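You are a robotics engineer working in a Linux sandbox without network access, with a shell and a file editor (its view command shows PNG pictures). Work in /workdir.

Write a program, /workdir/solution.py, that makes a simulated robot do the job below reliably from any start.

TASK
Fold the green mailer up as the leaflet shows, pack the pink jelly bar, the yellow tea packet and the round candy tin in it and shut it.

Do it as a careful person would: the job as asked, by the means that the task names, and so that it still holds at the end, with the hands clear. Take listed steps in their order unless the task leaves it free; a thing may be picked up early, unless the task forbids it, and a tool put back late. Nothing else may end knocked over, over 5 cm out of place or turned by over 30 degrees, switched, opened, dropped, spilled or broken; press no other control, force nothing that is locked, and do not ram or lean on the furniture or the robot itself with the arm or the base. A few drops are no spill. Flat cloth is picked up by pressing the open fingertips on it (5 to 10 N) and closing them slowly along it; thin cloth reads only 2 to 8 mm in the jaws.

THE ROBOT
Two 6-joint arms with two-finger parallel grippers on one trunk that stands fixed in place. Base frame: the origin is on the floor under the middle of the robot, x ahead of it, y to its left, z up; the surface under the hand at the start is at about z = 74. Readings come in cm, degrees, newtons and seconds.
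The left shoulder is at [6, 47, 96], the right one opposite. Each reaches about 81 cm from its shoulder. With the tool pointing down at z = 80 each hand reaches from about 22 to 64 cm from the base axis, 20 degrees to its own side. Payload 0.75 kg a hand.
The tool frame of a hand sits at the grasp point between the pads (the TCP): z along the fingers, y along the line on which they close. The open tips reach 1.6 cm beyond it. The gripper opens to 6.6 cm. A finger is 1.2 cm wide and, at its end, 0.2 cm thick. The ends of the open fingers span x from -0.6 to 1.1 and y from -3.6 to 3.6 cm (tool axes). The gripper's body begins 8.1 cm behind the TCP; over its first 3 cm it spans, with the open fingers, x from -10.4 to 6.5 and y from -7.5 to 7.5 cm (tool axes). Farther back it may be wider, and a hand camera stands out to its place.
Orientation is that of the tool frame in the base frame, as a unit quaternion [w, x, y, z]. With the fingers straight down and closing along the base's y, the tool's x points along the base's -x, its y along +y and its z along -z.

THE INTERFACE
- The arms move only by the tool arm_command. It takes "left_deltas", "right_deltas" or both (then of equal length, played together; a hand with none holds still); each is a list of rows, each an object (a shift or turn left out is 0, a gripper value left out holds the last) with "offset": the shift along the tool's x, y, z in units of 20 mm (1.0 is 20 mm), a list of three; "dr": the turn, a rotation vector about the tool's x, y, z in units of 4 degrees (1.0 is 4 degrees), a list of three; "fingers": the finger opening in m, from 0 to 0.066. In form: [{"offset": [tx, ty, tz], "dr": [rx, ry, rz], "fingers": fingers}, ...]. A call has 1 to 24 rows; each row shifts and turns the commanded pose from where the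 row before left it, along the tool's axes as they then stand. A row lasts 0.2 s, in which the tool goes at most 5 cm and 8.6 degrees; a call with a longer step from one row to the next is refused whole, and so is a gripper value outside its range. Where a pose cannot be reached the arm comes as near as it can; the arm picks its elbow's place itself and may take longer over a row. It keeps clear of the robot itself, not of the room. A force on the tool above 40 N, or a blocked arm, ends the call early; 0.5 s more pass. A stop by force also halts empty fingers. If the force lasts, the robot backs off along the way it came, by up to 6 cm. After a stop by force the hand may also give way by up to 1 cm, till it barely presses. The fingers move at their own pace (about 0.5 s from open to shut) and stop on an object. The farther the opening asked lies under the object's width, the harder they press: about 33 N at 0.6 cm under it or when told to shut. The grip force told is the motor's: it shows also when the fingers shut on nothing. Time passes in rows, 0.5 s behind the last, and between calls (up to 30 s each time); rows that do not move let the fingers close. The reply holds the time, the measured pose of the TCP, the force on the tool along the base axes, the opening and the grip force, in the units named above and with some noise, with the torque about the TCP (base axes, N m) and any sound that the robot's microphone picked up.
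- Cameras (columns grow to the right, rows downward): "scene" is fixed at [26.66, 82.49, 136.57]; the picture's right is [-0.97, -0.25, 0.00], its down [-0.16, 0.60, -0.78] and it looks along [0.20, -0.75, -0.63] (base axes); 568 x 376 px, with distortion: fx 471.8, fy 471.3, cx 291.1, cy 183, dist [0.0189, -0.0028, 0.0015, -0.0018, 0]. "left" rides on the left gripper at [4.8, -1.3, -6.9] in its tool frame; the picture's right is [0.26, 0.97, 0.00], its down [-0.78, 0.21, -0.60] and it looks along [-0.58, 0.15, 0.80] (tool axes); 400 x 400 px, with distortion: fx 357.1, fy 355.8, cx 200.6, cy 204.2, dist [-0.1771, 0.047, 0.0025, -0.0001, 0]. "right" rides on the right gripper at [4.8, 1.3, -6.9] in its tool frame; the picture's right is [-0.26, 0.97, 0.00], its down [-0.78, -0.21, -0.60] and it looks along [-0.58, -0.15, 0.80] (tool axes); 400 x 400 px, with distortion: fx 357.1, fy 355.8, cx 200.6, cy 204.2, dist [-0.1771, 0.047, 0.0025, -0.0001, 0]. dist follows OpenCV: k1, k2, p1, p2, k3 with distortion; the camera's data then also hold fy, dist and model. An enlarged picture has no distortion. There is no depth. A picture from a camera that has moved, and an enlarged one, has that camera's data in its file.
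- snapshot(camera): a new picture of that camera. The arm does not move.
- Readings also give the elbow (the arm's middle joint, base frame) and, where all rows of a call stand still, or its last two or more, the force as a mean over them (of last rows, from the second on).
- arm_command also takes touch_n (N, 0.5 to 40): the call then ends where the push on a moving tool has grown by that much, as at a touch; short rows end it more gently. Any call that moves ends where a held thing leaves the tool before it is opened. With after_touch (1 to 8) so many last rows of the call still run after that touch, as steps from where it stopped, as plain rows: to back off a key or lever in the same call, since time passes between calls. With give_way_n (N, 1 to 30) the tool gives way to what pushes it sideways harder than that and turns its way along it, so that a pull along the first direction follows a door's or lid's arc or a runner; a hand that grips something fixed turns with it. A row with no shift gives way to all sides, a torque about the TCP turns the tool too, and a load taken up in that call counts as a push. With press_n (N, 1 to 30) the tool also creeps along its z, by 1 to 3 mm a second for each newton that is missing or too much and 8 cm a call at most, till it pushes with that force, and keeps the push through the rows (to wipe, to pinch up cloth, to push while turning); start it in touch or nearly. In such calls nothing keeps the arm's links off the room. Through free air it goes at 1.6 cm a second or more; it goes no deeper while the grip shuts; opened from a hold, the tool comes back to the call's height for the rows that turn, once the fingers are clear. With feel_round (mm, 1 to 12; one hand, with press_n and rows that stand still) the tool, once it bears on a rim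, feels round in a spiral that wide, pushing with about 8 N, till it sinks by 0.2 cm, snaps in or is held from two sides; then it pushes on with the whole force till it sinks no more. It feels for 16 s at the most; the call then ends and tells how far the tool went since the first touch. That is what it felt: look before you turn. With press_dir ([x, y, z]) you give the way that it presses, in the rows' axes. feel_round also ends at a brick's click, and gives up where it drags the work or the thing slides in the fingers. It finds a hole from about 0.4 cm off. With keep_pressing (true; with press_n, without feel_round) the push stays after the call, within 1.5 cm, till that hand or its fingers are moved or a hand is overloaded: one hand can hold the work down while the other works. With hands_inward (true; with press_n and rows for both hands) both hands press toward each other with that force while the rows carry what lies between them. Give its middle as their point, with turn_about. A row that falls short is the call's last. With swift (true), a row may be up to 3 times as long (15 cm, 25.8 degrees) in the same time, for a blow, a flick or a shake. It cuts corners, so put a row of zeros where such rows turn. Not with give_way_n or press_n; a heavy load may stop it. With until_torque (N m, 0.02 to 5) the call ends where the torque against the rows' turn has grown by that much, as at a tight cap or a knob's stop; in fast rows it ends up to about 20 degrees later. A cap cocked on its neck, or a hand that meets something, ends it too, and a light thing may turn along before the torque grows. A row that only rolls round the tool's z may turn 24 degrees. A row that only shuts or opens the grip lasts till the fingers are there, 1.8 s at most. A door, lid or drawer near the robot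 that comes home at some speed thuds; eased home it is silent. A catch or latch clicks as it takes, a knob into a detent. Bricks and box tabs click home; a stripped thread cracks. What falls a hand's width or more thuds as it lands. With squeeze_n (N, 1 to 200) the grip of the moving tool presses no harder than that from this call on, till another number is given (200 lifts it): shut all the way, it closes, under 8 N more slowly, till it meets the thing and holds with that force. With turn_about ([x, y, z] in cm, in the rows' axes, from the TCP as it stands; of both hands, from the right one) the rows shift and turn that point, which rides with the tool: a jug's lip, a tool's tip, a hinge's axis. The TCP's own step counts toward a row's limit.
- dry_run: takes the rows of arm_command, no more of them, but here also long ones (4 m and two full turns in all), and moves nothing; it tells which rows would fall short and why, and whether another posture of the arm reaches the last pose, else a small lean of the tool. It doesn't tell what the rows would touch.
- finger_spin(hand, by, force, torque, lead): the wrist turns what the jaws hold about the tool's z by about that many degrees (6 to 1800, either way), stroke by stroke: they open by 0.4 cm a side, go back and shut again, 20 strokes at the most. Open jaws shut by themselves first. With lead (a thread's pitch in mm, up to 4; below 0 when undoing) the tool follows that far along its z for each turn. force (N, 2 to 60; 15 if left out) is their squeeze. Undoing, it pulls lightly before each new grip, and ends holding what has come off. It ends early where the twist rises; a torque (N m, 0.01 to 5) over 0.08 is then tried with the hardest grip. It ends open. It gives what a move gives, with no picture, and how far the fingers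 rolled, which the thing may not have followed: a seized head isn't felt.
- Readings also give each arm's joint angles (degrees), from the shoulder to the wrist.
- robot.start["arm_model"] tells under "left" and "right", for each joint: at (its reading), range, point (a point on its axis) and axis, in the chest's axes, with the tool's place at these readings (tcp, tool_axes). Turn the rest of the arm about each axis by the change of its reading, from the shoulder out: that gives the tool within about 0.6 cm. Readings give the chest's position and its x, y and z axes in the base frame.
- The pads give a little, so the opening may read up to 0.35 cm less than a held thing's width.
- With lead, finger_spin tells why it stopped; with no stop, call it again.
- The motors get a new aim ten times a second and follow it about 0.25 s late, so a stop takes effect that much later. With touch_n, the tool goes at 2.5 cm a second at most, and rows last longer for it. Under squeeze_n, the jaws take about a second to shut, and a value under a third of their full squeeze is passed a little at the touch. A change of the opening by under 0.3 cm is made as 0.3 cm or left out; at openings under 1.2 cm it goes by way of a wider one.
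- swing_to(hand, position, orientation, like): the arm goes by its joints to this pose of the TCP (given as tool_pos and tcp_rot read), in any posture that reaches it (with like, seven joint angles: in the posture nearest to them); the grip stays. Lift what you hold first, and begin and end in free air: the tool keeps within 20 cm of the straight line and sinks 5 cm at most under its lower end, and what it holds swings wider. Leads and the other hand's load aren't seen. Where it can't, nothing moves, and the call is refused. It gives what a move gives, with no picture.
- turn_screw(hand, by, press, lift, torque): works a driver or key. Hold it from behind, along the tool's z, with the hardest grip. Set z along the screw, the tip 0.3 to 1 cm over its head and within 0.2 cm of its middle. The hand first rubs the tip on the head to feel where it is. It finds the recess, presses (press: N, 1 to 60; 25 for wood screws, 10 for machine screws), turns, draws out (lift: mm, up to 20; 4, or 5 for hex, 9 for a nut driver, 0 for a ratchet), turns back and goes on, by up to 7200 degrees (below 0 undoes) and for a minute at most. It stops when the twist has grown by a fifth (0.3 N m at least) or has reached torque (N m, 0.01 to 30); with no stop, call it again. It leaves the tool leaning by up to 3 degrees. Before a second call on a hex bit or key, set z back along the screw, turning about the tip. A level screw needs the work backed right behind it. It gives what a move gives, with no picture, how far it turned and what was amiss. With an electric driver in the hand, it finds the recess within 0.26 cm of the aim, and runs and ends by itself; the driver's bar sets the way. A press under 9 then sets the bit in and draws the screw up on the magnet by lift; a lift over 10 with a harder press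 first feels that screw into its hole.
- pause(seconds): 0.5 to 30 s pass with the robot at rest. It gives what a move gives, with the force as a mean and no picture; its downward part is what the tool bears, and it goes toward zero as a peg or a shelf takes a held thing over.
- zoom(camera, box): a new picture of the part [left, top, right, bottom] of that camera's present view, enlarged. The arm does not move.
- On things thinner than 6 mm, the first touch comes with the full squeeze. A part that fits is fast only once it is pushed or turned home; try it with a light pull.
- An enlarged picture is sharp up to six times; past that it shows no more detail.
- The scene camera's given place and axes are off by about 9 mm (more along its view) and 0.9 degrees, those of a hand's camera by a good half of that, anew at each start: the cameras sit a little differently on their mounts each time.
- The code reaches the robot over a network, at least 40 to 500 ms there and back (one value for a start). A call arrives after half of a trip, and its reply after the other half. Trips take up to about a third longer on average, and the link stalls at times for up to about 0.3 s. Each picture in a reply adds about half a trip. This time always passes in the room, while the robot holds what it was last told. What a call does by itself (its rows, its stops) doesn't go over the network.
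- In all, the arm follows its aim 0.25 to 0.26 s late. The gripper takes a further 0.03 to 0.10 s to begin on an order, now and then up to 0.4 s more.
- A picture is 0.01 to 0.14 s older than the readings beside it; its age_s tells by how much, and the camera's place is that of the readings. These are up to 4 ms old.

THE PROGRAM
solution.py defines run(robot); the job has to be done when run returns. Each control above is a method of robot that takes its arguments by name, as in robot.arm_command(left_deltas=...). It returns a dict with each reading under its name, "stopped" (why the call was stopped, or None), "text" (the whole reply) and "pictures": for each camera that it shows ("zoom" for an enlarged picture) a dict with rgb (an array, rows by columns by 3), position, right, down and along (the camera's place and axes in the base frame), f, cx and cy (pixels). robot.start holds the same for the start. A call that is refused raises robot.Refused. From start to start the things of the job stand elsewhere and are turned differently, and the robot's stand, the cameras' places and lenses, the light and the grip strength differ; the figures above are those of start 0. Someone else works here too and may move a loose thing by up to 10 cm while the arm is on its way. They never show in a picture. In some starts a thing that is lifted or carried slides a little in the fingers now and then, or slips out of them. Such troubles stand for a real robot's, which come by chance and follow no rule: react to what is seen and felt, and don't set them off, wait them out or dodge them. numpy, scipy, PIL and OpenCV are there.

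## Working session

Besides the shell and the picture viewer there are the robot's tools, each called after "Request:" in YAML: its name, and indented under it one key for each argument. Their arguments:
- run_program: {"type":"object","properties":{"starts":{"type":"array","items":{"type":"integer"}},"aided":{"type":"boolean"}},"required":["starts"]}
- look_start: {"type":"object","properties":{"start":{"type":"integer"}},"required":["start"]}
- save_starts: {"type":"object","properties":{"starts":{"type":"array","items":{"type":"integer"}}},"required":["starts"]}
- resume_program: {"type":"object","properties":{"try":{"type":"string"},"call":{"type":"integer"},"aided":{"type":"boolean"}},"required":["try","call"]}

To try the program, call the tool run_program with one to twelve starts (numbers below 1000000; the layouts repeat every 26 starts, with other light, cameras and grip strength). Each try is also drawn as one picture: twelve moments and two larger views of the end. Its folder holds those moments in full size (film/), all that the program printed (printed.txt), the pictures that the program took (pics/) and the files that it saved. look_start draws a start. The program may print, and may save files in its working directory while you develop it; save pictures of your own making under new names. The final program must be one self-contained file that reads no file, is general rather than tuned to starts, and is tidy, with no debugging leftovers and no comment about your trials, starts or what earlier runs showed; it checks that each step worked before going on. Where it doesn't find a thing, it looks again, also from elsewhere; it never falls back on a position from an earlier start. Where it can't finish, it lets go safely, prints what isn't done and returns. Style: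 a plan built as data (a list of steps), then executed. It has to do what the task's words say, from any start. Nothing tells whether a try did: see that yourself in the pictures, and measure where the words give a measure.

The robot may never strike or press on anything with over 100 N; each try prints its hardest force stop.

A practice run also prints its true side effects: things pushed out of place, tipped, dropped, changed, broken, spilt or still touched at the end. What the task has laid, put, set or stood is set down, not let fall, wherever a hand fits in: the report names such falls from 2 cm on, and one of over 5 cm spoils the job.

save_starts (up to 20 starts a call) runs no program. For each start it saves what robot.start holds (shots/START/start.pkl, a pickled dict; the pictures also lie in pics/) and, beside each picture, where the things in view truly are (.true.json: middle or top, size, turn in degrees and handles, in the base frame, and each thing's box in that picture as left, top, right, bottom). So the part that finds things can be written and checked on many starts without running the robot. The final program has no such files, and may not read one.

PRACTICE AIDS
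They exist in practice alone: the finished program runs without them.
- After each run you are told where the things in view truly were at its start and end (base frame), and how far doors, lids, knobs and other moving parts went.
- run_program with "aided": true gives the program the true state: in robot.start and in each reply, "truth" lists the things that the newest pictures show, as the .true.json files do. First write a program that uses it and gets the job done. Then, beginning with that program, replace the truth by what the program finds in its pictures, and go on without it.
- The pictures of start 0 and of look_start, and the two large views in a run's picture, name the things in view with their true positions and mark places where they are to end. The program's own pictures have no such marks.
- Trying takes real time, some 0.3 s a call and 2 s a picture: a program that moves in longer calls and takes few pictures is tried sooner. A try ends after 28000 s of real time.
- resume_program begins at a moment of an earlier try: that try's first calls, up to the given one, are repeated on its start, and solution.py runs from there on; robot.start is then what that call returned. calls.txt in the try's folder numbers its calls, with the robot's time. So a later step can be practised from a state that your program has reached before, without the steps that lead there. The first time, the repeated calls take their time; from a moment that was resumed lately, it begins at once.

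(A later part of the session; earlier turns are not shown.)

```bash
cd /workdir && python t_end.py 083 && cat src/model.py && cat src/dev.py | sed -n 1,264p
```

```text
# ---- Shapes of the mailer, the items and the hands ----

# The mailer's frame: origin on the table under the middle of its floor, x toward the lid, y to the left.
CARD = 0.3


def mirrored(half):
    return half + [(x, -y) for x, y in reversed(half)]


def mailer_panels():
    """name -> (parent, a point of the crease, the direction away from it, outline) in the flat blank."""
    notch = [(-10.87 + np.cos(a), np.sin(a)) for a in np.linspace(np.pi / 2, 0.2, 5)]
    corner = [(23.6 + 2.2 * np.cos(a), 4.5 + 2.2 * np.sin(a)) for a in np.linspace(0, np.pi / 2, 6)]
    ear = [(5.4, 8.0), (10.6, 8.0), (10.45, 10.2), (9.0, 12.55), (5.8, 12.55), (5.4, 12.1)]
    wing = [(11.15, 7.2), (20.0, 7.2), (18.3, 11.85), (15.2, 11.85), (13.6, 10.85), (12.3, 9.7), (11.5, 8.5)]
    panels = {
        "floor": (None, (0, 0), (0, 0), mirrored([(5.15, 8.33), (-5.15, 8.33)])),
        "front": ("floor", (-5.15, 0), (-1, 0), mirrored([(-5.15, 8.0), (-10.87, 8.0)] + notch)),
        "back": ("floor", (5.15, 0), (1, 0), mirrored([(10.95, 8.0), (5.15, 8.0)])),
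        "lid": ("back", (10.95, 0), (1, 0), mirrored([(20.8, 7.2), (10.95, 7.2)])),
        "flap": ("lid", (20.8, 0), (1, 0), mirrored(corner + [(20.8, 6.7)])),
    }
    for side, s in (("left", 1), ("right", -1)):
        for name, parent, crease, outline in (
                ("front ear", "front", 8.0, [(-x, y) for x, y in ear]),
                ("back ear", "back", 8.0, ear),
                ("wing", "lid", 7.2, wing),
                ("outer", "floor", 8.33, [(-5.2, 8.33), (5.2, 8.33), (5.2, 14.13), (-5.2, 14.13)]),
                ("top", side + " outer", 14.13, [(-4.8, 14.13), (4.8, 14.13), (4.8, 14.79), (-4.8, 14.79)]),
                ("inner", side + " top", 14.79, [(-4.8, 14.79), (4.8, 14.79), (4.5, 20.44), (-4.5, 20.44)])):
            panels[f"{side} {name}"] = (parent, (0, s * crease), (0, s), [(x, s * y) for x, y in outline])
    return panels


PANELS = mailer_panels()
NAMES = list(PANELS)
SLOTS = [[(x, s * y) for x, y in ((-1.1, 7.44), (1.1, 7.44), (1.1, 7.92), (-1.1, 7.92))] for s in (1, -1)]
GRID, GRID_ORIGIN = 40, np.array([-12.0, -22.0])


def panel_chart():
    """The flat blank as a raster of panel numbers (-1: no card)."""
    chart = np.full((44 * GRID, 40 * GRID), -1, np.int16)
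    shapes = [(PANELS[name][3], k) for k, name in enumerate(NAMES)] + [(slot, -1) for slot in SLOTS]
    for outline, number in shapes:
        cv2.fillPoly(chart, [np.round((np.array(outline) - GRID_ORIGIN) * GRID).astype(np.int32)], number)
    return chart


CHART = panel_chart()


def panel_at(xy):
    """The number of the panel at each of these points of the flat blank."""
    x, y = (np.clip((xy[..., k] - GRID_ORIGIN[k]) * GRID + 0.5, 0, CHART.shape[1 - k] - 1).astype(int) for k in (0, 1))
    return CHART[y, x]


def edge_samples(spacing=0.35):
    """Points on the panels' outlines: panel number, place, outward direction, and whether the card is cut there."""
    found = []
    for outline, number in [(PANELS[name][3], k) for k, name in enumerate(NAMES)] + [(slot, 0) for slot in SLOTS]:
        corners = np.array(outline)
        for a, b in zip(corners, np.roll(corners, -1, axis=0)):
            count = int(round(np.linalg.norm(b - a) / spacing))
            for k in range(count):
                point, normal = a + (b - a) * (k + 0.5) / count, unit([b[1] - a[1], a[0] - b[0]])
                for outward in (normal, -normal):
                    beyond = panel_at(point + 0.07 * outward)
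                    if panel_at(point - 0.07 * outward) == number != beyond:
                        found.append([number, *point, *outward, beyond < 0, k % 2])
    found = np.array(found)
    return found[:, 0].astype(int), found[:, 1:3], found[:, 3:5], found[:, 5] > 0, found[:, 6] > 0


EDGE_PANEL, EDGE_POINT, EDGE_OUT, EDGE_CUT, EDGE_ODD = edge_samples()
CORNERS = np.array([[*corner, CARD / 2, 1] for name in NAMES for corner in PANELS[name][3]])
CORNER_PANEL = np.array([k for k, name in enumerate(NAMES) for _ in PANELS[name][3]])


def panel_frames(folds, base=np.eye(4)):
    """For each panel, the transform from the flat blank to its place with these folds (degrees)."""
    frames = {"floor": base}
    for name, (parent, crease, away, _) in PANELS.items():
        if parent:
            R = rot(np.array([away[1], -away[0], 0.0]) * np.radians(folds.get(name, 0.0)))
            pivot = np.array([*crease, CARD / 2])
            frames[name] = frames[parent] @ frame(R, pivot - R @ pivot)
    return frames


def cast(frames, origin, rays):
    """For each ray: how far (in ray lengths) it goes before it meets card, and whether that is a green face."""
    T = np.array([frames[name] for name in NAMES])
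    eye, way = np.einsum("pij,pi->pj", T[:, :3, :3], origin - T[:, :3, 3]), rays @ T[:, :3, :3]
    levels = np.where(eye[:, 2] > CARD / 2, *np.linspace((CARD, 0), (0, CARD), 4).T[..., None])
    t = (levels - eye[:, 2])[..., None] / np.where(np.abs(way[..., 2]) < 1e-6, 1e-6, way[..., 2])
    hit = (t > 0) & (panel_at(eye[:, None, :2] + t[..., None] * way[..., :2]) == np.arange(len(T))[:, None])
    depth = np.where(hit, t, np.inf).min(axis=1)
    return depth.min(axis=0), np.isfinite(depth[0]) & (depth.argmin(axis=0) == 0)


def cuboid(x, y, z):
    return np.array([[a, b, c] for a in x for b in y for c in z], float)


ITEMS = {"jelly bar": (8.0, 3.4, 1.8), "tea packet": (6.6, 4.4, 1.8), "candy tin": (5.0, 5.0, 1.8)}
BOARD = (12.0, 25.0, 0.9)


def block(size):
    """The corners of a block that stands on the origin."""
    return cuboid(*np.outer(size[:2], (-0.5, 0.5)), (0, size[2]))


def slab(size):
    """Points on the top of a block."""
    return cuboid(*(np.linspace(-side / 2, side / 2, int(side / 0.7) + 2) for side in size[:2]), size[2:])


TIP = np.array([0.25, 0.0, 1.7])


def hand_hulls(hand, opening):
    """The gripper as convex parts (corner points in the tool's frame)."""
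    half = opening / 2
    sections = [(TIP[2], (-0.35, 0.85), (0.0, 0.2)), (-3.6, (-2.3, 2.0), (0.4, 2.45)),
                (-5.3, (-2.9, 2.6), (0.55, 2.55)), (-7.0, (-1.9, 1.9), (0.6, 2.55))]
    finger = np.vstack([cuboid(x, (half + y[0], half + y[1]), [z]) for z, x, y in sections])
    side = -1.4 if hand == "left" else 1.4
    return [finger, finger * [1, -1, 1], cuboid((-2, 2), (-7.5, 7.5), (-6.9, -9.5)),
            cuboid((-3.6, 3.3), (-3, 3), (-8.3, -20)), cuboid((2, 6.5), (side - 1.2, side + 1.2), (-6.5, -8.8)),
            np.vstack([cuboid([x], (-2.2, 2.2), [z])
                       for x, z in ((-10.2, -8.1), (-11.7, -10.6), (-7.5, -13), (-3.6, -12.5), (-6.3, -10))])]


def hull_planes(points):
    return np.unique(ConvexHull(points).equations.round(4), axis=0)


def wire(points, spacing=1.0):
    """Points along the edges of a convex body."""
    edges = {tuple(sorted(pair)) for face in ConvexHull(points).simplices for pair in combinations(face, 2)}
    return np.vstack([np.linspace(points[a], points[b], int(np.linalg.norm(points[a] - points[b]) / spacing) + 2)
                      for a, b in edges])


@lru_cache(None)
def hand_shape(hand, opening):
    """The gripper's parts as planes, its corners, and points on its edges."""
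    hulls = hand_hulls(hand, opening)
    return [hull_planes(hull) for hull in hulls], np.vstack(hulls), np.vstack([wire(hull, 1.5) for hull in hulls])


def card_points(spacing=0.8):
    """Points all over each panel of the flat blank."""
    grid = np.stack(np.meshgrid(np.arange(-11, 26, spacing), np.arange(-21, 21, spacing)), axis=-1).reshape(-1, 2)
    flat = np.vstack([grid, (EDGE_POINT - 0.1 * EDGE_OUT)[EDGE_CUT][::2]])
    return {name: np.insert(flat[panel_at(flat) == k], 2, CARD / 2, axis=1) for k, name in enumerate(NAMES)}


CARD_POINTS = card_points()
OUTLINES = {name: np.insert(np.vstack([np.linspace(a, b, int(np.hypot(*np.subtract(a, b)) / 2.4) + 1, endpoint=False)
                                       for a, b in zip(outline, outline[1:] + outline[:1])]), 2, 0, axis=1)
            for name, (*_, outline) in PANELS.items()}


import glob, pickle, sys, time, traceback
LOG = []
LOCAL = False


class Spy:
    """Development only: records every call."""
    def __init__(self, robot):
        self.r = robot
        self.start = robot.start
        self.Refused = robot.Refused
        self.last = self.newest = robot.start
        self.n = 0
        self.shots = {}

    def __getattr__(self, name):
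        def call(**kw):
            r = getattr(self.r, name)(**kw)
            self.n += 1; self.newest = r
            if name != 'dry_run': self.last = {**self.last, **r}
            if LOCAL: return r
            if name == 'snapshot':
                self.shots[kw['camera']] = {**self.last, 'pictures': r['pictures']}
            with open('text.txt', 'a') as f: print('---', self.n, name, {k: (len(v) if k.endswith('deltas') else v) for k, v in kw.items()}, r.get('stopped'), '\n' + r['text'], file=f)
            return r
        return call


def truth_box(truth):
    th = {t['name']: t for t in truth}
    m = th['green mailer']
    a = np.radians(m['yaw'] + 90)
    return frame(rz(a), [m['centre'][0], m['centre'][1], TABLE_Z])


def angles(truth):
    found = {t['name'][13:]: t['now'] for t in truth if 'now' in t}
    th = {t['name'][13:]: t for t in truth if 'pivot' in t}
    m = [t for t in truth if t['name'] == 'green mailer']
    if m and m[0]['tilt'] < 2:
        B = inverse(truth_box(truth))
        for wall, e, kids in (('back wall', 1, ('lid', 'left back ear', 'right back ear')), ('front wall', -1, ('left front ear', 'right front ear'))):
            P = [apply(B, th[k]['pivot']) for k in kids if k in th]
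            if wall not in found and P:
                found[wall] = float(np.mean([np.degrees(np.arctan2(p[2] - 0.15, e * p[0] - 5.15)) for p in P]))
    return found


def say(*a):
    with open('log.txt', 'a') as f:
        print(*a, file=f)


def detail(*a):
    if LOCAL: return say(*a)
    with open('detail.txt', 'a') as f:
        print(*a, file=f)


def fine_box(truth):
    P = []; Q = []
    ref = {'back wall': (5.15, 0), 'front wall': (-5.15, 0)}
    for n, s in (('left', 1), ('right', -1)):
        ref.update({n + ' outer wall': (0, s * 8.33)})
    for t in truth:
        if t['name'][13:] in ref: P.append(ref[t['name'][13:]]); Q.append(t['pivot'][:2])
    if len(P) < 3:
        return truth_box(truth)
    P = np.array(P); Q = np.array(Q); p = P - P.mean(0); q = Q - Q.mean(0)
    a = np.arctan2((p[:, 0] * q[:, 1] - p[:, 1] * q[:, 0]).sum(), (p * q).sum())
    return frame(rz(a), [*(Q.mean(0) - rz(a)[:2, :2] @ P.mean(0)), 74])


def brief(truth):
    m = [t for t in truth if t['name'] == 'green mailer']
    s = ' '.join(''.join(w[0] for w in k.split()) + f'={v:.0f}' for k, v in sorted(angles(truth).items()) if abs(v) >= 1)
    return (f"{m[0]['centre']} {m[0]['yaw']} t{m[0]['tilt']} " if m else '') + s


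def zoom_at(robot, cam, p, size):
    d = np.array(p) - cam['position']; z = d @ cam['along']
    u = cam['cx'] + cam['f'] * d @ cam['right'] / z; v = cam['cy'] + cam['f'] * d @ cam['down'] / z
    w = size / 2 * cam['f'] / z
    return robot.zoom(camera='scene', box=[int(max(u - w, 0)), int(max(v - w * .66, 0)), int(min(u + w, 568)), int(min(v + w * .66, 376))])


TRUTHNAME = {'front wall': 'front', 'back wall': 'back', 'lid': 'lid', 'flap': 'flap', 'tuck flap': 'flap'}
for s_ in ('left', 'right'):
    TRUTHNAME.update({s_ + ' front ear': s_ + ' front ear', s_ + ' back ear': s_ + ' back ear', s_ + ' lid wing': s_ + ' wing', s_ + ' outer wall': s_ + ' outer', s_ + ' wall top': s_ + ' top', s_ + ' inner wall': s_ + ' inner'})


ITEMNAME = {'jelly bar': 'pink jelly bar', 'tea packet': 'yellow tea packet', 'candy tin': 'round candy tin'}


class Lab(Packer):
    """Development only: logs, records looks, may use the true state, and saves its state for resuming."""
    MODE = 'truth'
    SKIP = ('robot', 'arms', 'newest_view')

    def __init__(self, robot, resume=None):
        np.set_printoptions(precision=2, suppress=True, linewidth=200)
        super().__init__(Spy(robot))
        self.number, self.shift, self.t0 = 0, np.eye(4), time.process_time()
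        self.aided = 'truth' in robot.start
        if resume:
            saved = [pickle.load(open(f, 'rb')) for f in glob.glob(f'/workdir/runs/{resume}*/state*.pkl')]
            state, arms, self.robot.n = min(saved, key=lambda e: abs(e[0]['clock'] - robot.start['time']) + 10 * np.linalg.norm(e[1]['left']['pose'][:3, 3] - robot.start['left_tool_pos']))
            self.__dict__.update({k: v for k, v in state.items() if k not in ('t0', 'aided')})
            for h in HANDS: self.arms[h].__dict__.update({k: v for k, v in arms[h].items()})
            self.arms.take({**robot.start, 'text': ''}) if 'left_tool_pos' in robot.start else None
        else:
            self.cam = {k: v for k, v in robot.start['pictures']['scene'].items() if k != 'rgb'}
        if not LOCAL: pickle.dump(robot.start, open('start.pkl', 'wb'))

    def save(self):
        if LOCAL: return
        if 'left_tool_pos' not in self.robot.newest: self.arms.take(self.robot.pause(seconds=0.5))
        self.clock = self.robot.last['time']
        state = {k: v for k, v in self.__dict__.items() if k not in self.SKIP}
        pickle.dump((state, {h: {k: v for k, v in self.arms[h].__dict__.items() if k != 'kin'} for h in HANDS}, self.robot.n), open(f'state{self.number}.pkl', 'wb'))

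    def truth(self):
        """The true state of all that the hands' newest pictures and an enlarged scene picture show."""
        found = {t['name']: t for r in self.robot.shots.values() if r['time'] == self.robot.last['time'] for t in r.get('truth', [])}
        if not LOCAL: found.update({t['name']: t for t in zoom_at(self.robot, self.cam, self.card_points().mean(axis=0), 46).get('truth', [])})
        else: found = {t['name']: t for t in self.robot.last['truth']}
        return list(found.values())

    def explore(self):
        if not LOCAL:
            super().explore()
            if self.aided:
                self.robot.snapshot(camera='scene'); self.shift = self.box @ inverse(fine_box(self.robot.last['truth']))
                say('miss', self.box[:2, 3] - fine_box(self.robot.last['truth'])[:2, 3], np.degrees(rotvec(self.shift[:3, :3])[2]).round(1))
            say('found', self.place(), self.table_x, self.leaflet_x, self.board[:2, 3], *(np.degrees(self.arms[h].offset).round(1) for h in HANDS))
            return
        t = self.robot.last['truth']; self.box = fine_box(t); b = [x for x in t if 'board' in x['name']][0]
        for h in HANDS: self.arms.settle(h)
        x = self.card_points()[:, 0]
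        self.board, self.table_x, self.leaflet_x = standing((*b['centre'][:2], b['yaw'])), min(x.min(), 20), max(59, x.max())
        self.things['board'] = apply(self.board, slab(BOARD))

    def shot(self, hand):
        if LOCAL: return None
        view = super().shot(hand); view.raw = self.robot.shots[hand]; self.newest_view = view
        return view

    def estimate(self, views, expected):
        prior = self.box, dict(self.folds)
        t = self.truth() if self.aided else []
        if not LOCAL:
            with open('looks.pkl', 'ab') as f:
                pickle.dump(dict(n=self.robot.n, number=self.number, raws={v.hand: v.raw for v in views}, box=prior[0], folds=prior[1], parts=list(expected), expected=expected, fixed=dict(self.fixed), truth=t, shift=self.shift,
                                 staying=set(self.staying), holder=self.holder, by_side=self.style, keys=dict(self.keys)), f)
        true = {TRUTHNAME[k]: v for k, v in angles(t).items()}
        if self.MODE == 'truth':
            self.box = self.shift @ fine_box(t); self.folds.update(expected | true)
            d = inverse(prior[0]) @ self.box
            detail(self.robot.n, 'LOOK', 'moved', d[:2, 3], round(np.degrees(np.arctan2(d[1, 0], d[0, 0])), 1), brief(t))
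            return 0
        misfit = super().estimate(views, expected)
        miss = ''
        if any(x['name'] == 'green mailer' for x in t):
            d = inverse(self.shift @ fine_box(t)) @ self.box
            miss = f"miss {d[:2, 3]} {np.degrees(np.arctan2(d[1, 0], d[0, 0])):.1f} true " + short({k: v or 3 for k, v in true.items() if abs(self.folds[k] - v) > 3})
        detail(self.robot.n, 'LOOK', ''.join(v.hand[0] for v in views), f'm{misfit:.0f}', self.place().round(1), short({k: v for k, v in self.folds.items() if k not in self.fixed}), miss)
        return misfit

    def note(self, view, name, near, span):
        t = [t for t in self.robot.last.get('truth', []) if t['name'] == ITEMNAME[name]]
        if LOCAL:
            self.items[name] = frame(rz(np.radians(t[0]['yaw'])), (*t[0]['centre'][:2], t[0]['centre'][2] - 0.9)); self.things[name] = apply(self.items[name], slab(ITEMS[name]))
            return True
        found = super().note(view, name, near, span)
        with open('items.pkl', 'ab') as f: pickle.dump((self.robot.n, name, near, span, view.raw, t), f)
        P = self.items.get(name)
        detail(self.robot.n, 'ITEM', name, found and (P[:3, 3], round(np.degrees(np.arctan2(P[1, 0], P[0, 0])))), [(x['centre'], x['yaw']) for x in t])
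        return found

    def seen_inside(self, name):
        if LOCAL: return True
        seen = super().seen_inside(name)
        (detail if seen else say)(self.robot.n, 'SEEN', name, seen, round(area_inside(self.placed(self.newest_view), name, self.box), 1))
        return seen

    def grasp(self, name):
        pose, clear = super().grasp(name); detail('GRASP', name, apply(inverse(self.box), pose[:3, 3]), round(clear, 2))
        return pose, clear

    def pack(self, name, ys):
        super().pack(name, ys)
        t = [t for t in self.robot.last.get('truth', []) if t['name'] == ITEMNAME[name]]
        B, P = inverse(self.box) @ self.shift, self.packed[name]
        (say if self.attempt or abs(P[1, 3] - ys[0]) > 1 else detail)(self.robot.n, 'INSIDE', name, P[:3, 3], round(np.degrees(np.arctan2(P[1, 0], P[0, 0]))), 'true', [(apply(B, x['centre']), round(x['yaw'] - self.place()[2]), x.get('tilt')) for x in t])

    def log(self, h, tag=''):
        r = self.robot.last
        w = self.arms[h].width / 2; T = inverse(self.box) @ self.arms[h].true; f = self.keys[h][FINGER] if h in self.keys else 0
        detail(self.robot.n, r['time'], tag, h[0], apply(T, TIP + [0, f * w, 0]), f'lag{np.linalg.norm(T[:3, 3] - key_pose(self.keys[h])[:3, 3]):.1f}', f'w{2*w:.2f}/{r[h + "_gripper_force"]:.0f}', np.round(self.box[:3, :3].T @ self.arms[h].force).astype(int), brief(r.get('truth', [])), r.get('touch', ''), 'CLICK' if 'click' in r['text'] else '')
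        if LOCAL: self.robot.r.snap(f'{self.robot.n} {tag}')

    def follow(self, hand, keys, *a, **kw):
        try: super().follow(hand, keys, *a, **kw)
        except Stopped as e: self.log(hand, 'STOP ' + str(e)); detail(self.robot.last['text'][-400:]); raise
        self.log(hand, 'go')

    def travel(self, hand, k):
        super().travel(hand, k); self.log(hand, 'to')

    def reach(self, hand, pose, opening):
        try: super().reach(hand, pose, opening)
        except Trouble as e: detail(self.robot.n, 'REACH', hand, pose[:3, 3], repr(e)); raise
        if self.robot.last.get('touch'): detail('TOUCH on the way', hand, self.robot.last['touch'])

    def park(self, hand):
        super().park(hand); detail(self.robot.n, 'park', hand)

    def slide(self, place):
        detail('slide', self.place(), '->', place); super().slide(place)

    def drag(self, place, *a):
        detail('drag', self.place(), '->', place); super().drag(place, *a); self.log(a[0][0], 'dragged')

    def why(self, p, moves, limit):
        tight = lambda rows, names: [f'{n}{v[0]:.1f}' for n, v in zip(names.split(), rows) if v[0] < limit]
        return ','.join([h[0] + '.' + n for h in HANDS for n in dict.fromkeys(tight(self.hand_rooms(h, moves, p[None]), 'reach j2 pitch roll body leaflet board' + ' edge dig' * 99))] + ['c.' + n for n in tight(self.card_room(p[None]), 'body leaflet board edge')])

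    def spot(self, moves, *a):
        p, room = super().spot(moves, *a)
        if room < 1: detail('spot', p, f'{room:.1f}', self.why(p, moves, 1))
        return p, room

    def let_all_go(self):
        e = sys.exc_info()[1]
        say('  !', self.robot.n, repr(e)[:150], [f.name for f in traceback.extract_tb(e.__traceback__)[1:4]]); detail('TROUBLE', repr(e))
        super().let_all_go()


def short(folds):
    return ' '.join(''.join(w[0] for w in k.split()) + 'l' * (k == 'flap') + f'={v:.0f}' for k, v in folds.items() if abs(v) >= 3)


def develop(robot, resume=None, first=0, last=99, mode='vision', prepare=None):
    Lab.MODE = 'truth' if LOCAL else mode
    c = Lab(robot, resume); amiss = None
    if prepare: prepare(c)
    try:
        for c.number in range(c.number if resume else first, min(last + 1, len(PLAN))):
            words, *step = PLAN[c.number]; step[0] = getattr(Lab, step[0].__name__)
            c.save(); detail('==', c.number, words); n = c.robot.n
            amiss = carry_out(c, *step)
            say(c.number, f'[{n}]', words[:28], 'FAILED' if amiss else f'x{c.attempt + 1}', f"t={c.robot.last['time']:.0f} cpu={time.process_time() - c.t0:.0f}", c.place().round().astype(int), short({k: c.folds[k] for k in step[2]}))
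            if amiss: break
        else:
            c.number += 1; c.save()
        if last >= len(PLAN) - 1 or amiss:
            for h in HANDS:
                with suppress(Trouble): c.park(h)
        if not LOCAL: say('end', brief(c.truth()) if c.aided else short(c.folds))
    except Exception:
        say(traceback.format_exc()[-900:])
    return c
```

View /workdir/v/end.png

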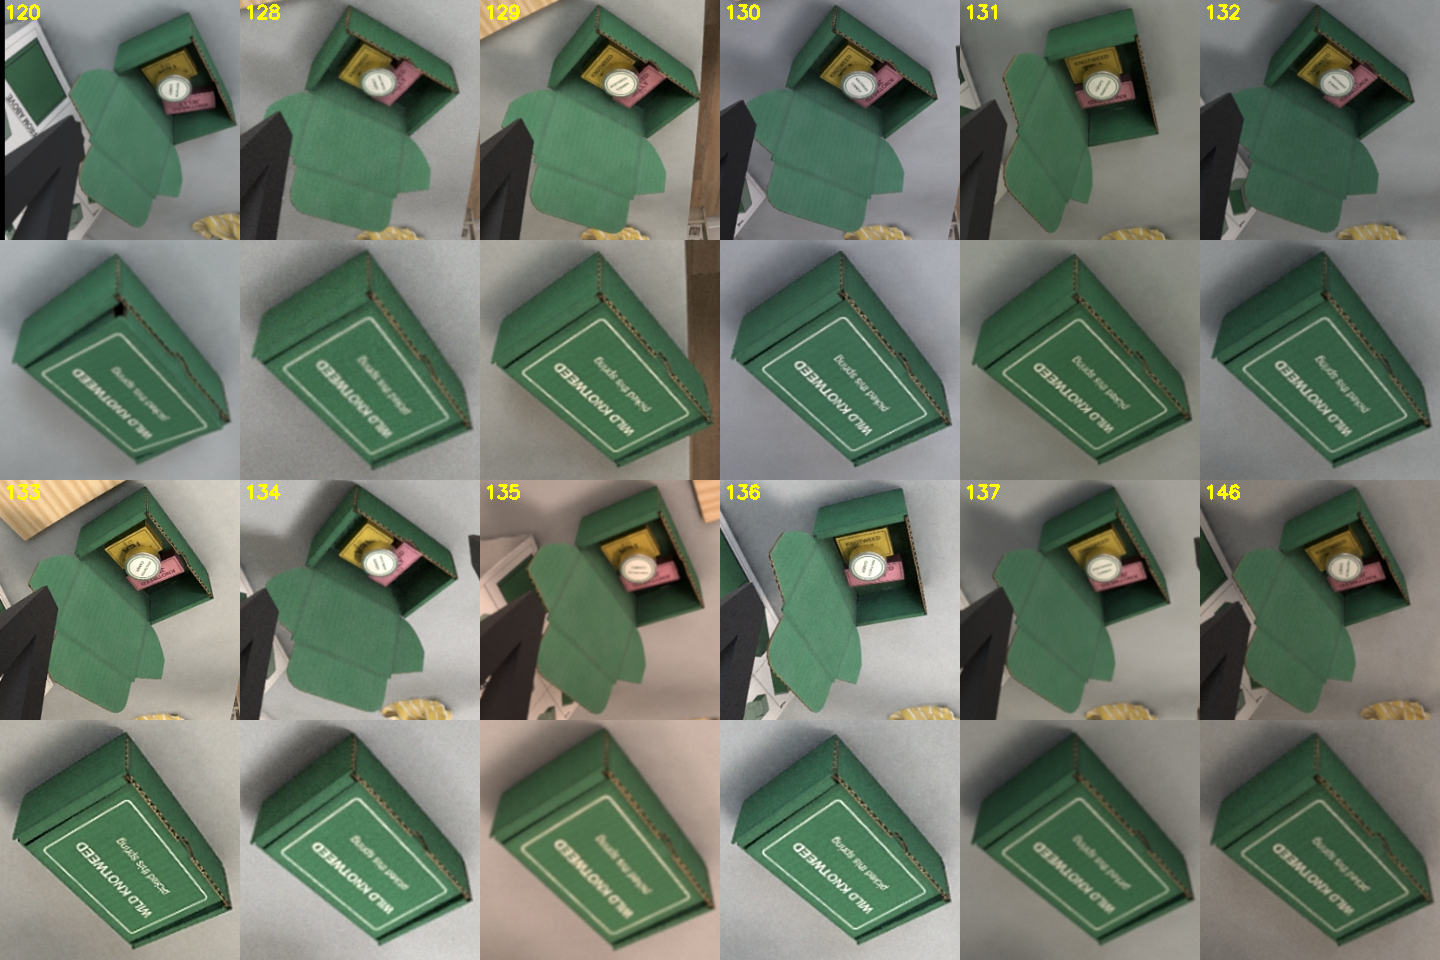

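```bash
cd /workdir && cat src/look.py && cat t_gap.py && cat s.sh d.sh && ls runs | tail -30 && cat t_kin.py
```

```text
# ---- Looking ----

# Ways to look at a point, the best first: bearing, elevation and distance.
FROM_SIDE = {"left": [(-70, 48, 41), (-55, 52, 40), (-85, 56, 38), (-40, 60, 38), (-60, 70, 38), (-60, 42, 47)],
             "right": [(80, 48, 41), (65, 50, 42), (75, 42, 47), (95, 55, 38), (50, 58, 38), (60, 70, 38)]}
FROM_ELSEWHERE = {hand: ways[2:] + ways[:2] for hand, ways in FROM_SIDE.items()}
FROM_AFAR = {hand: [(bearing, 55, 52) for bearing, _, _ in ways] + ways for hand, ways in FROM_SIDE.items()}
LOOKS = FROM_SIDE, FROM_ELSEWHERE, FROM_AFAR
FROM_ABOVE = [(bearing, elevation, distance) for elevation, distance in ((80, 42), (80, 35), (70, 38), (62, 40))
              for bearing in (30, 60, 0, 90)]


class Lookout(Cell):
    """A cell that finds things with the hands' cameras."""

    def __init__(self, robot):
        super().__init__(robot)
        self.errors = {hand: np.zeros(12) for hand in HANDS}
        self.fingers = {}
        self.casts = {}
        self.fixed = {}
        self.filled = False

    def shot(self, hand):
        """A picture by the hand's camera, placed as well as the arm is known."""
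        view = View(self.robot.snapshot(camera=hand)["pictures"][hand])
        view.hand, view.joints, view.mount = hand, self.arms[hand].q, inverse(self.arms[hand].pose) @ view.stated
        return self.placed(view)

    def placed(self, view):
        """The view with its camera's corrected pose, and with the fingers masked."""
        view.pose = camera_pose(self.arms[view.hand], view, self.errors[view.hand])
        if view.hand in self.fingers:
            view.hidden, view.cast = view.hidden | (self.fingers[view.hand] < 4), self.casts[view.hand]
        return view

    def tour(self, hand, count):
        """Poses on the hand's own side that see the flat blank, with joints as different as can be."""
        arm, divide = self.arms[hand], 0.6 * self.box[1, 3] + 3
        poses = np.array([aimed(hand, apply(self.box, (*target, 0)), *way) for target, *way in product(
            ((-2, 4 * side_of(hand)), (10, 0)), range(0, 360, 20), (45, 60, 80), (28, 40), (-100, -50, 0, 50, 100))])
        q, spare = arm.kin.solve_all(poses)
        x, y, z = (poses[:, :3, :3] @ hand_shape(hand, OPEN)[1].T + poses[:, :3, 3:]).transpose(1, 0, 2)
        rooms = [spare - 2, (z - 85).min(axis=1), (self.leaflet_x - 4 + 0.3 * (z - TABLE_Z) - x).min(axis=1),
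                 (side_of(hand) * (y - divide) - 4).min(axis=1), x.min(axis=1) - 8, np.degrees(q[:, 4]) - 20,
                 (np.radians([65, 120, 115, 150]) - np.abs(q[:, [1, 3, 4, 5]])).min(axis=1)]
        fit = np.flatnonzero(np.min(rooms, axis=0) > 0)
        spread = q[fit] * [2, 2, 2, 1, 1.5, 0.7]
        chosen = [np.argmin(np.linalg.norm(spread - spread.mean(axis=0), axis=1))]
        while len(chosen) < count:
            chosen.append(np.argmax(np.linalg.norm(spread[:, None] - spread[chosen], axis=2).min(axis=1)))
        return poses[sorted(fit[chosen], key=lambda k: q[k, 5] + q[k, 3])]

    def calibrate(self, count):
        """Look at the flat blank from many poses to learn how each arm and its camera truly stand."""
        views = []
        for poses in zip(*(self.tour(hand, count) for hand in HANDS)):
            for hand, pose in zip(HANDS, poses):
                with suppress(Trouble):
                    self.reach(hand, pose, OPEN)
                    views.append(self.shot(hand))
        self.learn(views)
        return views

    def learn(self, views):
        """Work out the cameras' mounts, the joints' errors and the blank's place from these views. A view in which
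        the blank's outline is not matched at first is tried again once the arms are better known."""
        for hand in HANDS:
            own = [view for view in views if view.hand == hand]
            if len(own) < 6:
                raise Trouble(f"the {hand} camera has too few views")
            self.fingers[hand] = find_fingers(own)
            self.casts[hand] = np.median([view.find_cast() for view in own], axis=0)
            mount = find_mount(own[0], self.fingers[hand])
            misses = np.abs(finger_errors(own[0], self.fingers[hand], mount))
            if np.abs(mount / MOUNT_SPREAD).max() > 6 or np.percentile(misses, 70) > 1.5:
                self.fingers.clear()
                raise Trouble(f"the {hand} camera does not see its fingers well")
            self.errors[hand] = np.r_[np.zeros(6), mount]
        sights = dict.fromkeys(views)
        for least in (1, 3, 6):
            sights = {view: sight or sight_on_blank(self.placed(view), self.place()) for view, sight in sights.items()}
            good = [(view, *sight) for view, sight in sights.items() if sight]
            if any(sum(view.hand == hand for view, _, _ in good) < least for hand in HANDS):
                raise Trouble("the flat mailer is not seen well")
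            self.errors, place, misfit = fit_arms(self.arms, good, self.fingers, self.errors, self.place())
            self.box = standing(place)
            if len(good) == len(views):
                break
        if np.percentile(misfit, 85) > 4:
            raise Trouble("the pictures of the flat mailer disagree")
        for hand in HANDS:
            self.arms[hand].offset = self.errors[hand][:6]
        for view in views:
            self.placed(view)

    def turn_to(self, hand, target, ways):
        """Bring a hand's camera to look at a point in the first of these ways that is free."""
        arm = self.arms[hand]
        for way in ways:
            pose = aimed(hand, target, *way)
            if arm.opening == OPEN and np.all(np.array(gap(arm.true, pose)) < (4, 3)):
                break
            if arm.allows(arm.kin.solve(pose), OPEN):
                with suppress(Trouble):
                    self.make_way(hand, [pose])
                    self.reach(hand, pose, OPEN)
                    break
        else:
            raise Trouble(f"the {hand} hand finds no place to look from")
        self.idle.add(hand)

    def sight(self, view):
        """The view's evidence, without what the other arm or the packed things may hide."""
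        arm = self.arms[other(view.hand)]
        hulls = [apply(arm.true, hull) for hull in hand_hulls(arm.hand, arm.width)]
        forearm = self.arm_points(arm.hand)[-72:]
        hulls += [forearm[k:k + 18] for k in range(0, 60, 12)] + [np.vstack([forearm[:6], hulls[3]])]
        if self.filled:
            hulls.append(apply(self.box, cuboid((-4, 4.6), (-5.5, 5.5), (1, 3))))
        return Sight(view, view.covered(hulls, 3), self.leaflet_x)

    def estimate(self, views, expected):
        """Take the mailer's place and folds from these views; gives the misfit (cm2)."""
        before, after = (np.r_[self.place(), 0, 0, list(folds.values())]
                         for folds in (self.folds, self.folds | expected))
        likely = np.linspace(after, before, 1 + min(2, int(np.abs(after - before).max() / 12)))
        state, misfit = fit_mailer(list(map(self.sight, views)), likely, expected, self.fixed)
        if misfit < 160:
            self.box = standing(state[:3])
        if misfit < 25 and np.linalg.norm(state[:2] - before[:2]) < 3:
            self.folds = dict(zip(FOLDS, state[5:])) | self.fixed
        return misfit

    def views_of_mailer(self, ways):
        seeing = []
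        for hand in sorted(set(HANDS) - self.staying, key=lambda hand: (hand in self.idle, hand)):
            with suppress(Trouble):
                self.turn_to(hand, self.card_points().mean(axis=0), ways[hand])
                seeing.append(hand)
        return [self.shot(hand) for hand in seeing]

    def look(self, expected=None, looks=LOOKS):
        """See with the free hands where the mailer stands and how it is folded, given some folds that are expected
        to have changed. Where it has moved far or isn't seen well, look again, then from elsewhere."""
        before, misfit = self.box, np.inf
        for ways in looks:
            last, views = self.box, self.views_of_mailer(ways)
            if views:
                misfit = self.estimate(views, expected or {})
                if misfit < 12 and gap(last, self.box)[0] < 3:
                    break
        for hand in self.staying:
            self.keys[hand] = carried(self.keys[hand], inverse(self.box) @ before)
        if misfit >= 25:
            raise Trouble("the mailer is not seen well")
        if self.staying - set(self.load) and gap(before, self.box)[0] > 3:
            raise Trouble("the mailer has moved from under the hand")
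from t_pale import *
for f in sorted(glob.glob('runs/*/inside.pkl')):
    run=f.split('/')[1]; row={}
    for n,name,level,box,raw,t in load(f):
        T={x['name']:x for x in raw.get('truth',[])}
        if 'green mailer' not in T: continue
        B=inverse(truth_box(raw['truth'])); a=T['green mailer']['yaw']+90
        row[name]={k:np.r_[apply(B,T[ITEMNAME[k]]['centre'])[:2],(T[ITEMNAME[k]]['yaw']-a+90)%180-90] for k in ITEMS if ITEMNAME[k] in T}
    try: print(run[9:],row['jelly bar']['jelly bar'].round(1),'->',(row['tea packet']['jelly bar']-row['jelly bar']['jelly bar']).round(1),row['tea packet']['tea packet'].round(1),end=' | ')
    except KeyError: pass
#!/bin/bash
# s.sh RUN [width]: troubles and retries of each start
for d in /workdir/runs/$1*; do echo "## ${d##*/} $(grep -c '^[0-9]' $d/log.txt) steps $(grep '^[0-9]' $d/log.txt | tail -1 | grep -o 't=.*cpu=[0-9]*')"; grep -v -E '^(miss|found|end)| x1 ' $d/log.txt | sed "s/Stopped('stopped in row \([0-9]*\) (\(.\)[a-z]* hand): the force on the tool passed.*n[o]* \[/40N \2 row \1 [/; s/Trouble(//; s/'//g; s/ t=.*cpu=[0-9]*//; s/the //g; s/, play, follow//; s/\[verify, verify\]//; s/  */ /g" | cut -c1-${2:-130}; done
#!/bin/bash
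# d.sh RUN step [first last lines] [width]
sed -n "/^== $2 /,/^== $(($2+1)) /p" /workdir/runs/$1/detail.txt | grep -v -E '^(left|right)_|^chest|^ *$|^time|^stop|^picture|^==' | sed 's/\[\([0-9]*\)\.[0-9], \([0-9-]*\)\.[0-9], 74..\] \(-*[0-9]*\)\.0 /@\1,\2,\3 /; s/stopped in row \([0-9]*\).*no\(t\|\) [^w]*\(\[[^]]*\] \(w\|\[\)\)/row \1 \3/; s/^\([0-9]*\) [0-9.]* /\1 /' | /workdir/c.sh ${5:-150} | sed -n "${3:-1},${4:-200}p"
077_start115
078_start92
079_start92
080_start92
081_start92
082_start116
082_start117
082_start118
082_start119
082_start120
082_start121
082_start122
082_start123
082_start124
082_start125
082_start126
082_start127
083_start120
083_start128
083_start129
083_start130
083_start131
083_start132
083_start133
083_start134
083_start135
083_start136
083_start137
083_start146
084_start120
"""Kinematic dry run of the whole plan: python t_kin.py [layouts...]"""
import sys,pickle,time,os
from devlib import *
import devlib as D
from t_b import things
KNOWN=pickle.load(open('known.pkl','rb')) if os.path.exists('known.pkl') else {}
class Stub:
    class Refused(Exception): pass
    def __init__(s,lay): s.start=pickle.load(open(f'shots/{lay}/start.pkl','rb'))
    def pause(s,seconds): return None
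class KArms(Arms):
    def take(s,r): pass
    def settle(s,hand): pass
    def play(s,paths,openings=None,pushes=None,rest=True,free=False,**o):
        n=max(map(len,paths.values())); s.c.sim+=0.2*n+0.9+0.6*rest; s.text+='click'
        for k in range(n):
            for h,path in paths.items():
                a=s.arm[h]; q=a.solve(path[min(k,len(path)-1)])
                if q is None: raise Trouble(f'{h} does not reach')
                d=np.degrees(q); g=list(np.atleast_1d((openings or {}).get(h,a.opening))); w=g[min(k,len(g)-1)]
                if not off_body(h,a.kin.pose(q),w): raise Trouble(f'{h} keep-out')
                if d[1]>70 or abs(d[3])>175 or abs(d[5])>175 or d[4]>126: raise Stopped(f'{h} limit {d.round()}')
                if np.abs(d-np.degrees(a.q))[[3,5]].max()>(200 if free else 50) or (d[4]<5 and not free): raise Stopped(f'{h} singular {d.round()}')
                a.q=q; a.pose=a.kin.pose(q); a.opening=w; a.width=max(w,s.c.held if h=='right' else 0)
            if k%2==0 or k==n-1:
                l=s.arm['left']; dist=s.c.hand_gap()
                if dist<s.c.near[0]: s.c.near=(dist,s.c.number)
class Kin(Packer):
    def __init__(s,lay,rng):
        super().__init__(Stub(lay)); s.arms=KArms(s.robot); s.arms.c=s; s.lay=lay; s.sim=100; s.near=(9,0); s.notes=[]; s.held=0; s.over=[]; s.takes=[]; s.rest=66; s.rng=rng; s.number=0
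    def hand_gap(s):
        best=9
        for h in HANDS:
            a=s.arms[h]; loc=apply(inverse(a.true),s.arm_points(other(h))); loc=loc[(np.abs(loc-[-2.5,0,-9])<[13,11,14]).all(axis=1)]
            if len(loc): best=min(best,*[(loc@p[:,:3].T+p[:,3]).max(axis=1).min() for p in hand_shape(h,round(a.opening))[0]])
        return best
    def explore(s):
        s.T=t=things(s.lay); m=t['green mailer']; b=t.get('preserves board') or t['pink jelly bar']
        s.box=standing((*m['centre'][:2],m['yaw']+90)); x=s.card_points()[:,0]
        s.board=standing((*b['centre'][:2],b['yaw'])); s.table_x,s.leaflet_x=KNOWN.get(s.lay,(x.min(),max(59,x.max())))
        for h in HANDS: s.arms[h].offset=np.radians(s.rng.normal(0,1,6)*[.7,.2,.3,2.5,.7,2.5])
        s.things['board']=apply(s.board,slab(BOARD))
        for h in HANDS: s.reach(h,s.tour(h,11)[-1],OPEN)
    def shot(s,h): s.sim+=.3
    def estimate(s,views,expected):
        s.folds|=expected
        if expected.get('front')==77: s.rest=s.folds['front']=s.rng.uniform(63,72)
        if expected.get('back')==89: s.folds['back']=s.rng.uniform(83,90)
        return 0
    def release(s):
        super().release()
        if not s.fixed and s.folds['front']>50: s.folds['front']=s.rest
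    def check_grip(s): pass
    def check_held(s,name): pass
    def seen_inside(s,name): s.turn_to("right",s.box[:3,3],FROM_ABOVE); return True
    def note(s,view,name,near,span):
        if span==8: return True
        t=s.T.get(ITEMNAME[name])
        if t is None: t={'centre':s.board[:3,3]+[0,0,1.8],'yaw':0}
        s.items[name]=frame(rz(np.radians(t['yaw'])),(*t['centre'][:2],t['centre'][2]-0.9)); s.things[name]=apply(s.items[name],slab(ITEMS[name])); return True
    def drag(s,place,*a):
        ov=s.card_room(s.way_to(place)[1:])[2].min()/4
        if ov<-0.05: s.over.append(f'{s.number}:board{ov:.1f}')
        super().drag(place,*a); s.notes.append(f'{s.number}d' if s.holder else f's{len(a[0])}')
        if not s.holder: s.box=standing(s.place()+s.rng.normal(0,1,3)*[.3,.3,2])
    def spot(s,moves,*a):
        p,r=super().spot(moves,*a); s.last_room=r
        return p,r
    why=Lab.why
    def play(s,moves):
        r=s.room(moves) if moves else 9
        if r<-0.1 and (s.low is None or r<s.low[1]): s.low=(s.number,round(r,1),s.why(s.place(),moves,0))
        super().play(moves)
    def take(s,h,k,*a):
        super().take(h,k,*a); s.notes.append('t'); s.takes.append(f'{s.number}{h[0]}{(LEANING+UPRIGHT+ASIDE+BY_SIDE).index(k)}'); s.box=standing(s.place()+s.rng.normal(0,1,3)*[.2,.2,.7])
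def dry(lay,last=99,seed=0):
    c=Kin(lay,np.random.default_rng(seed)); out=[]; t0=time.process_time()
    for c.number,(words,step,args,goal) in enumerate(PLAN[:last+1]):
        c.low=None
        if os.environ.get('SHOVE') and c.number>1 and c.rng.random()<0.3:
            c.release()
            for _ in range(99):
                p=c.place()+c.rng.uniform(-1,1,3)*[8,8,20]
                if c.card_room(p[None]).min()>0: break
            else: p=c.place()
            c.box=standing(p); out.append(f'~{c.number}')
            for h in HANDS:
                a=c.arms[h]; a.q=a.solve(c.HOME[h]); a.pose=a.kin.pose(a.q); a.opening=OPEN; c.idle.add(h)
        for c.attempt in range(3):
            try:
                getattr(c,step.__name__)(*args); goal and c.check(goal); break
            except Trouble as e:
                out.append(f'!{c.number}:{str(e)[:44]}@{[f.name for f in traceback.extract_tb(e.__traceback__)][1:4][-2:]}'.replace("'",'').replace('the ',''))
                c.let_all_go()
        else: out.append('FAILED'); break
        if c.low: out.append(f'{c.number}:{c.low[1]}({c.low[2]})')
    print(lay,f'sim{c.sim:.0f} cpu{time.process_time()-t0:.0f} gap{c.near[0]:.1f}@{c.near[1]}',''.join(n for n in c.notes if n[0]=='s'),f"d{sum(n[-1]=='d' for n in c.notes)} t{c.notes.count('t')}",','.join(c.takes) if os.environ.get('TAKES') else '',' '.join(dict.fromkeys(out+c.over)),flush=True)
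    return c
if __name__=='__main__':
    last=int(os.environ.get('LAST',99))
    for lay in map(int,sys.argv[1:] or range(26)): dry(lay%26,last,lay)
```

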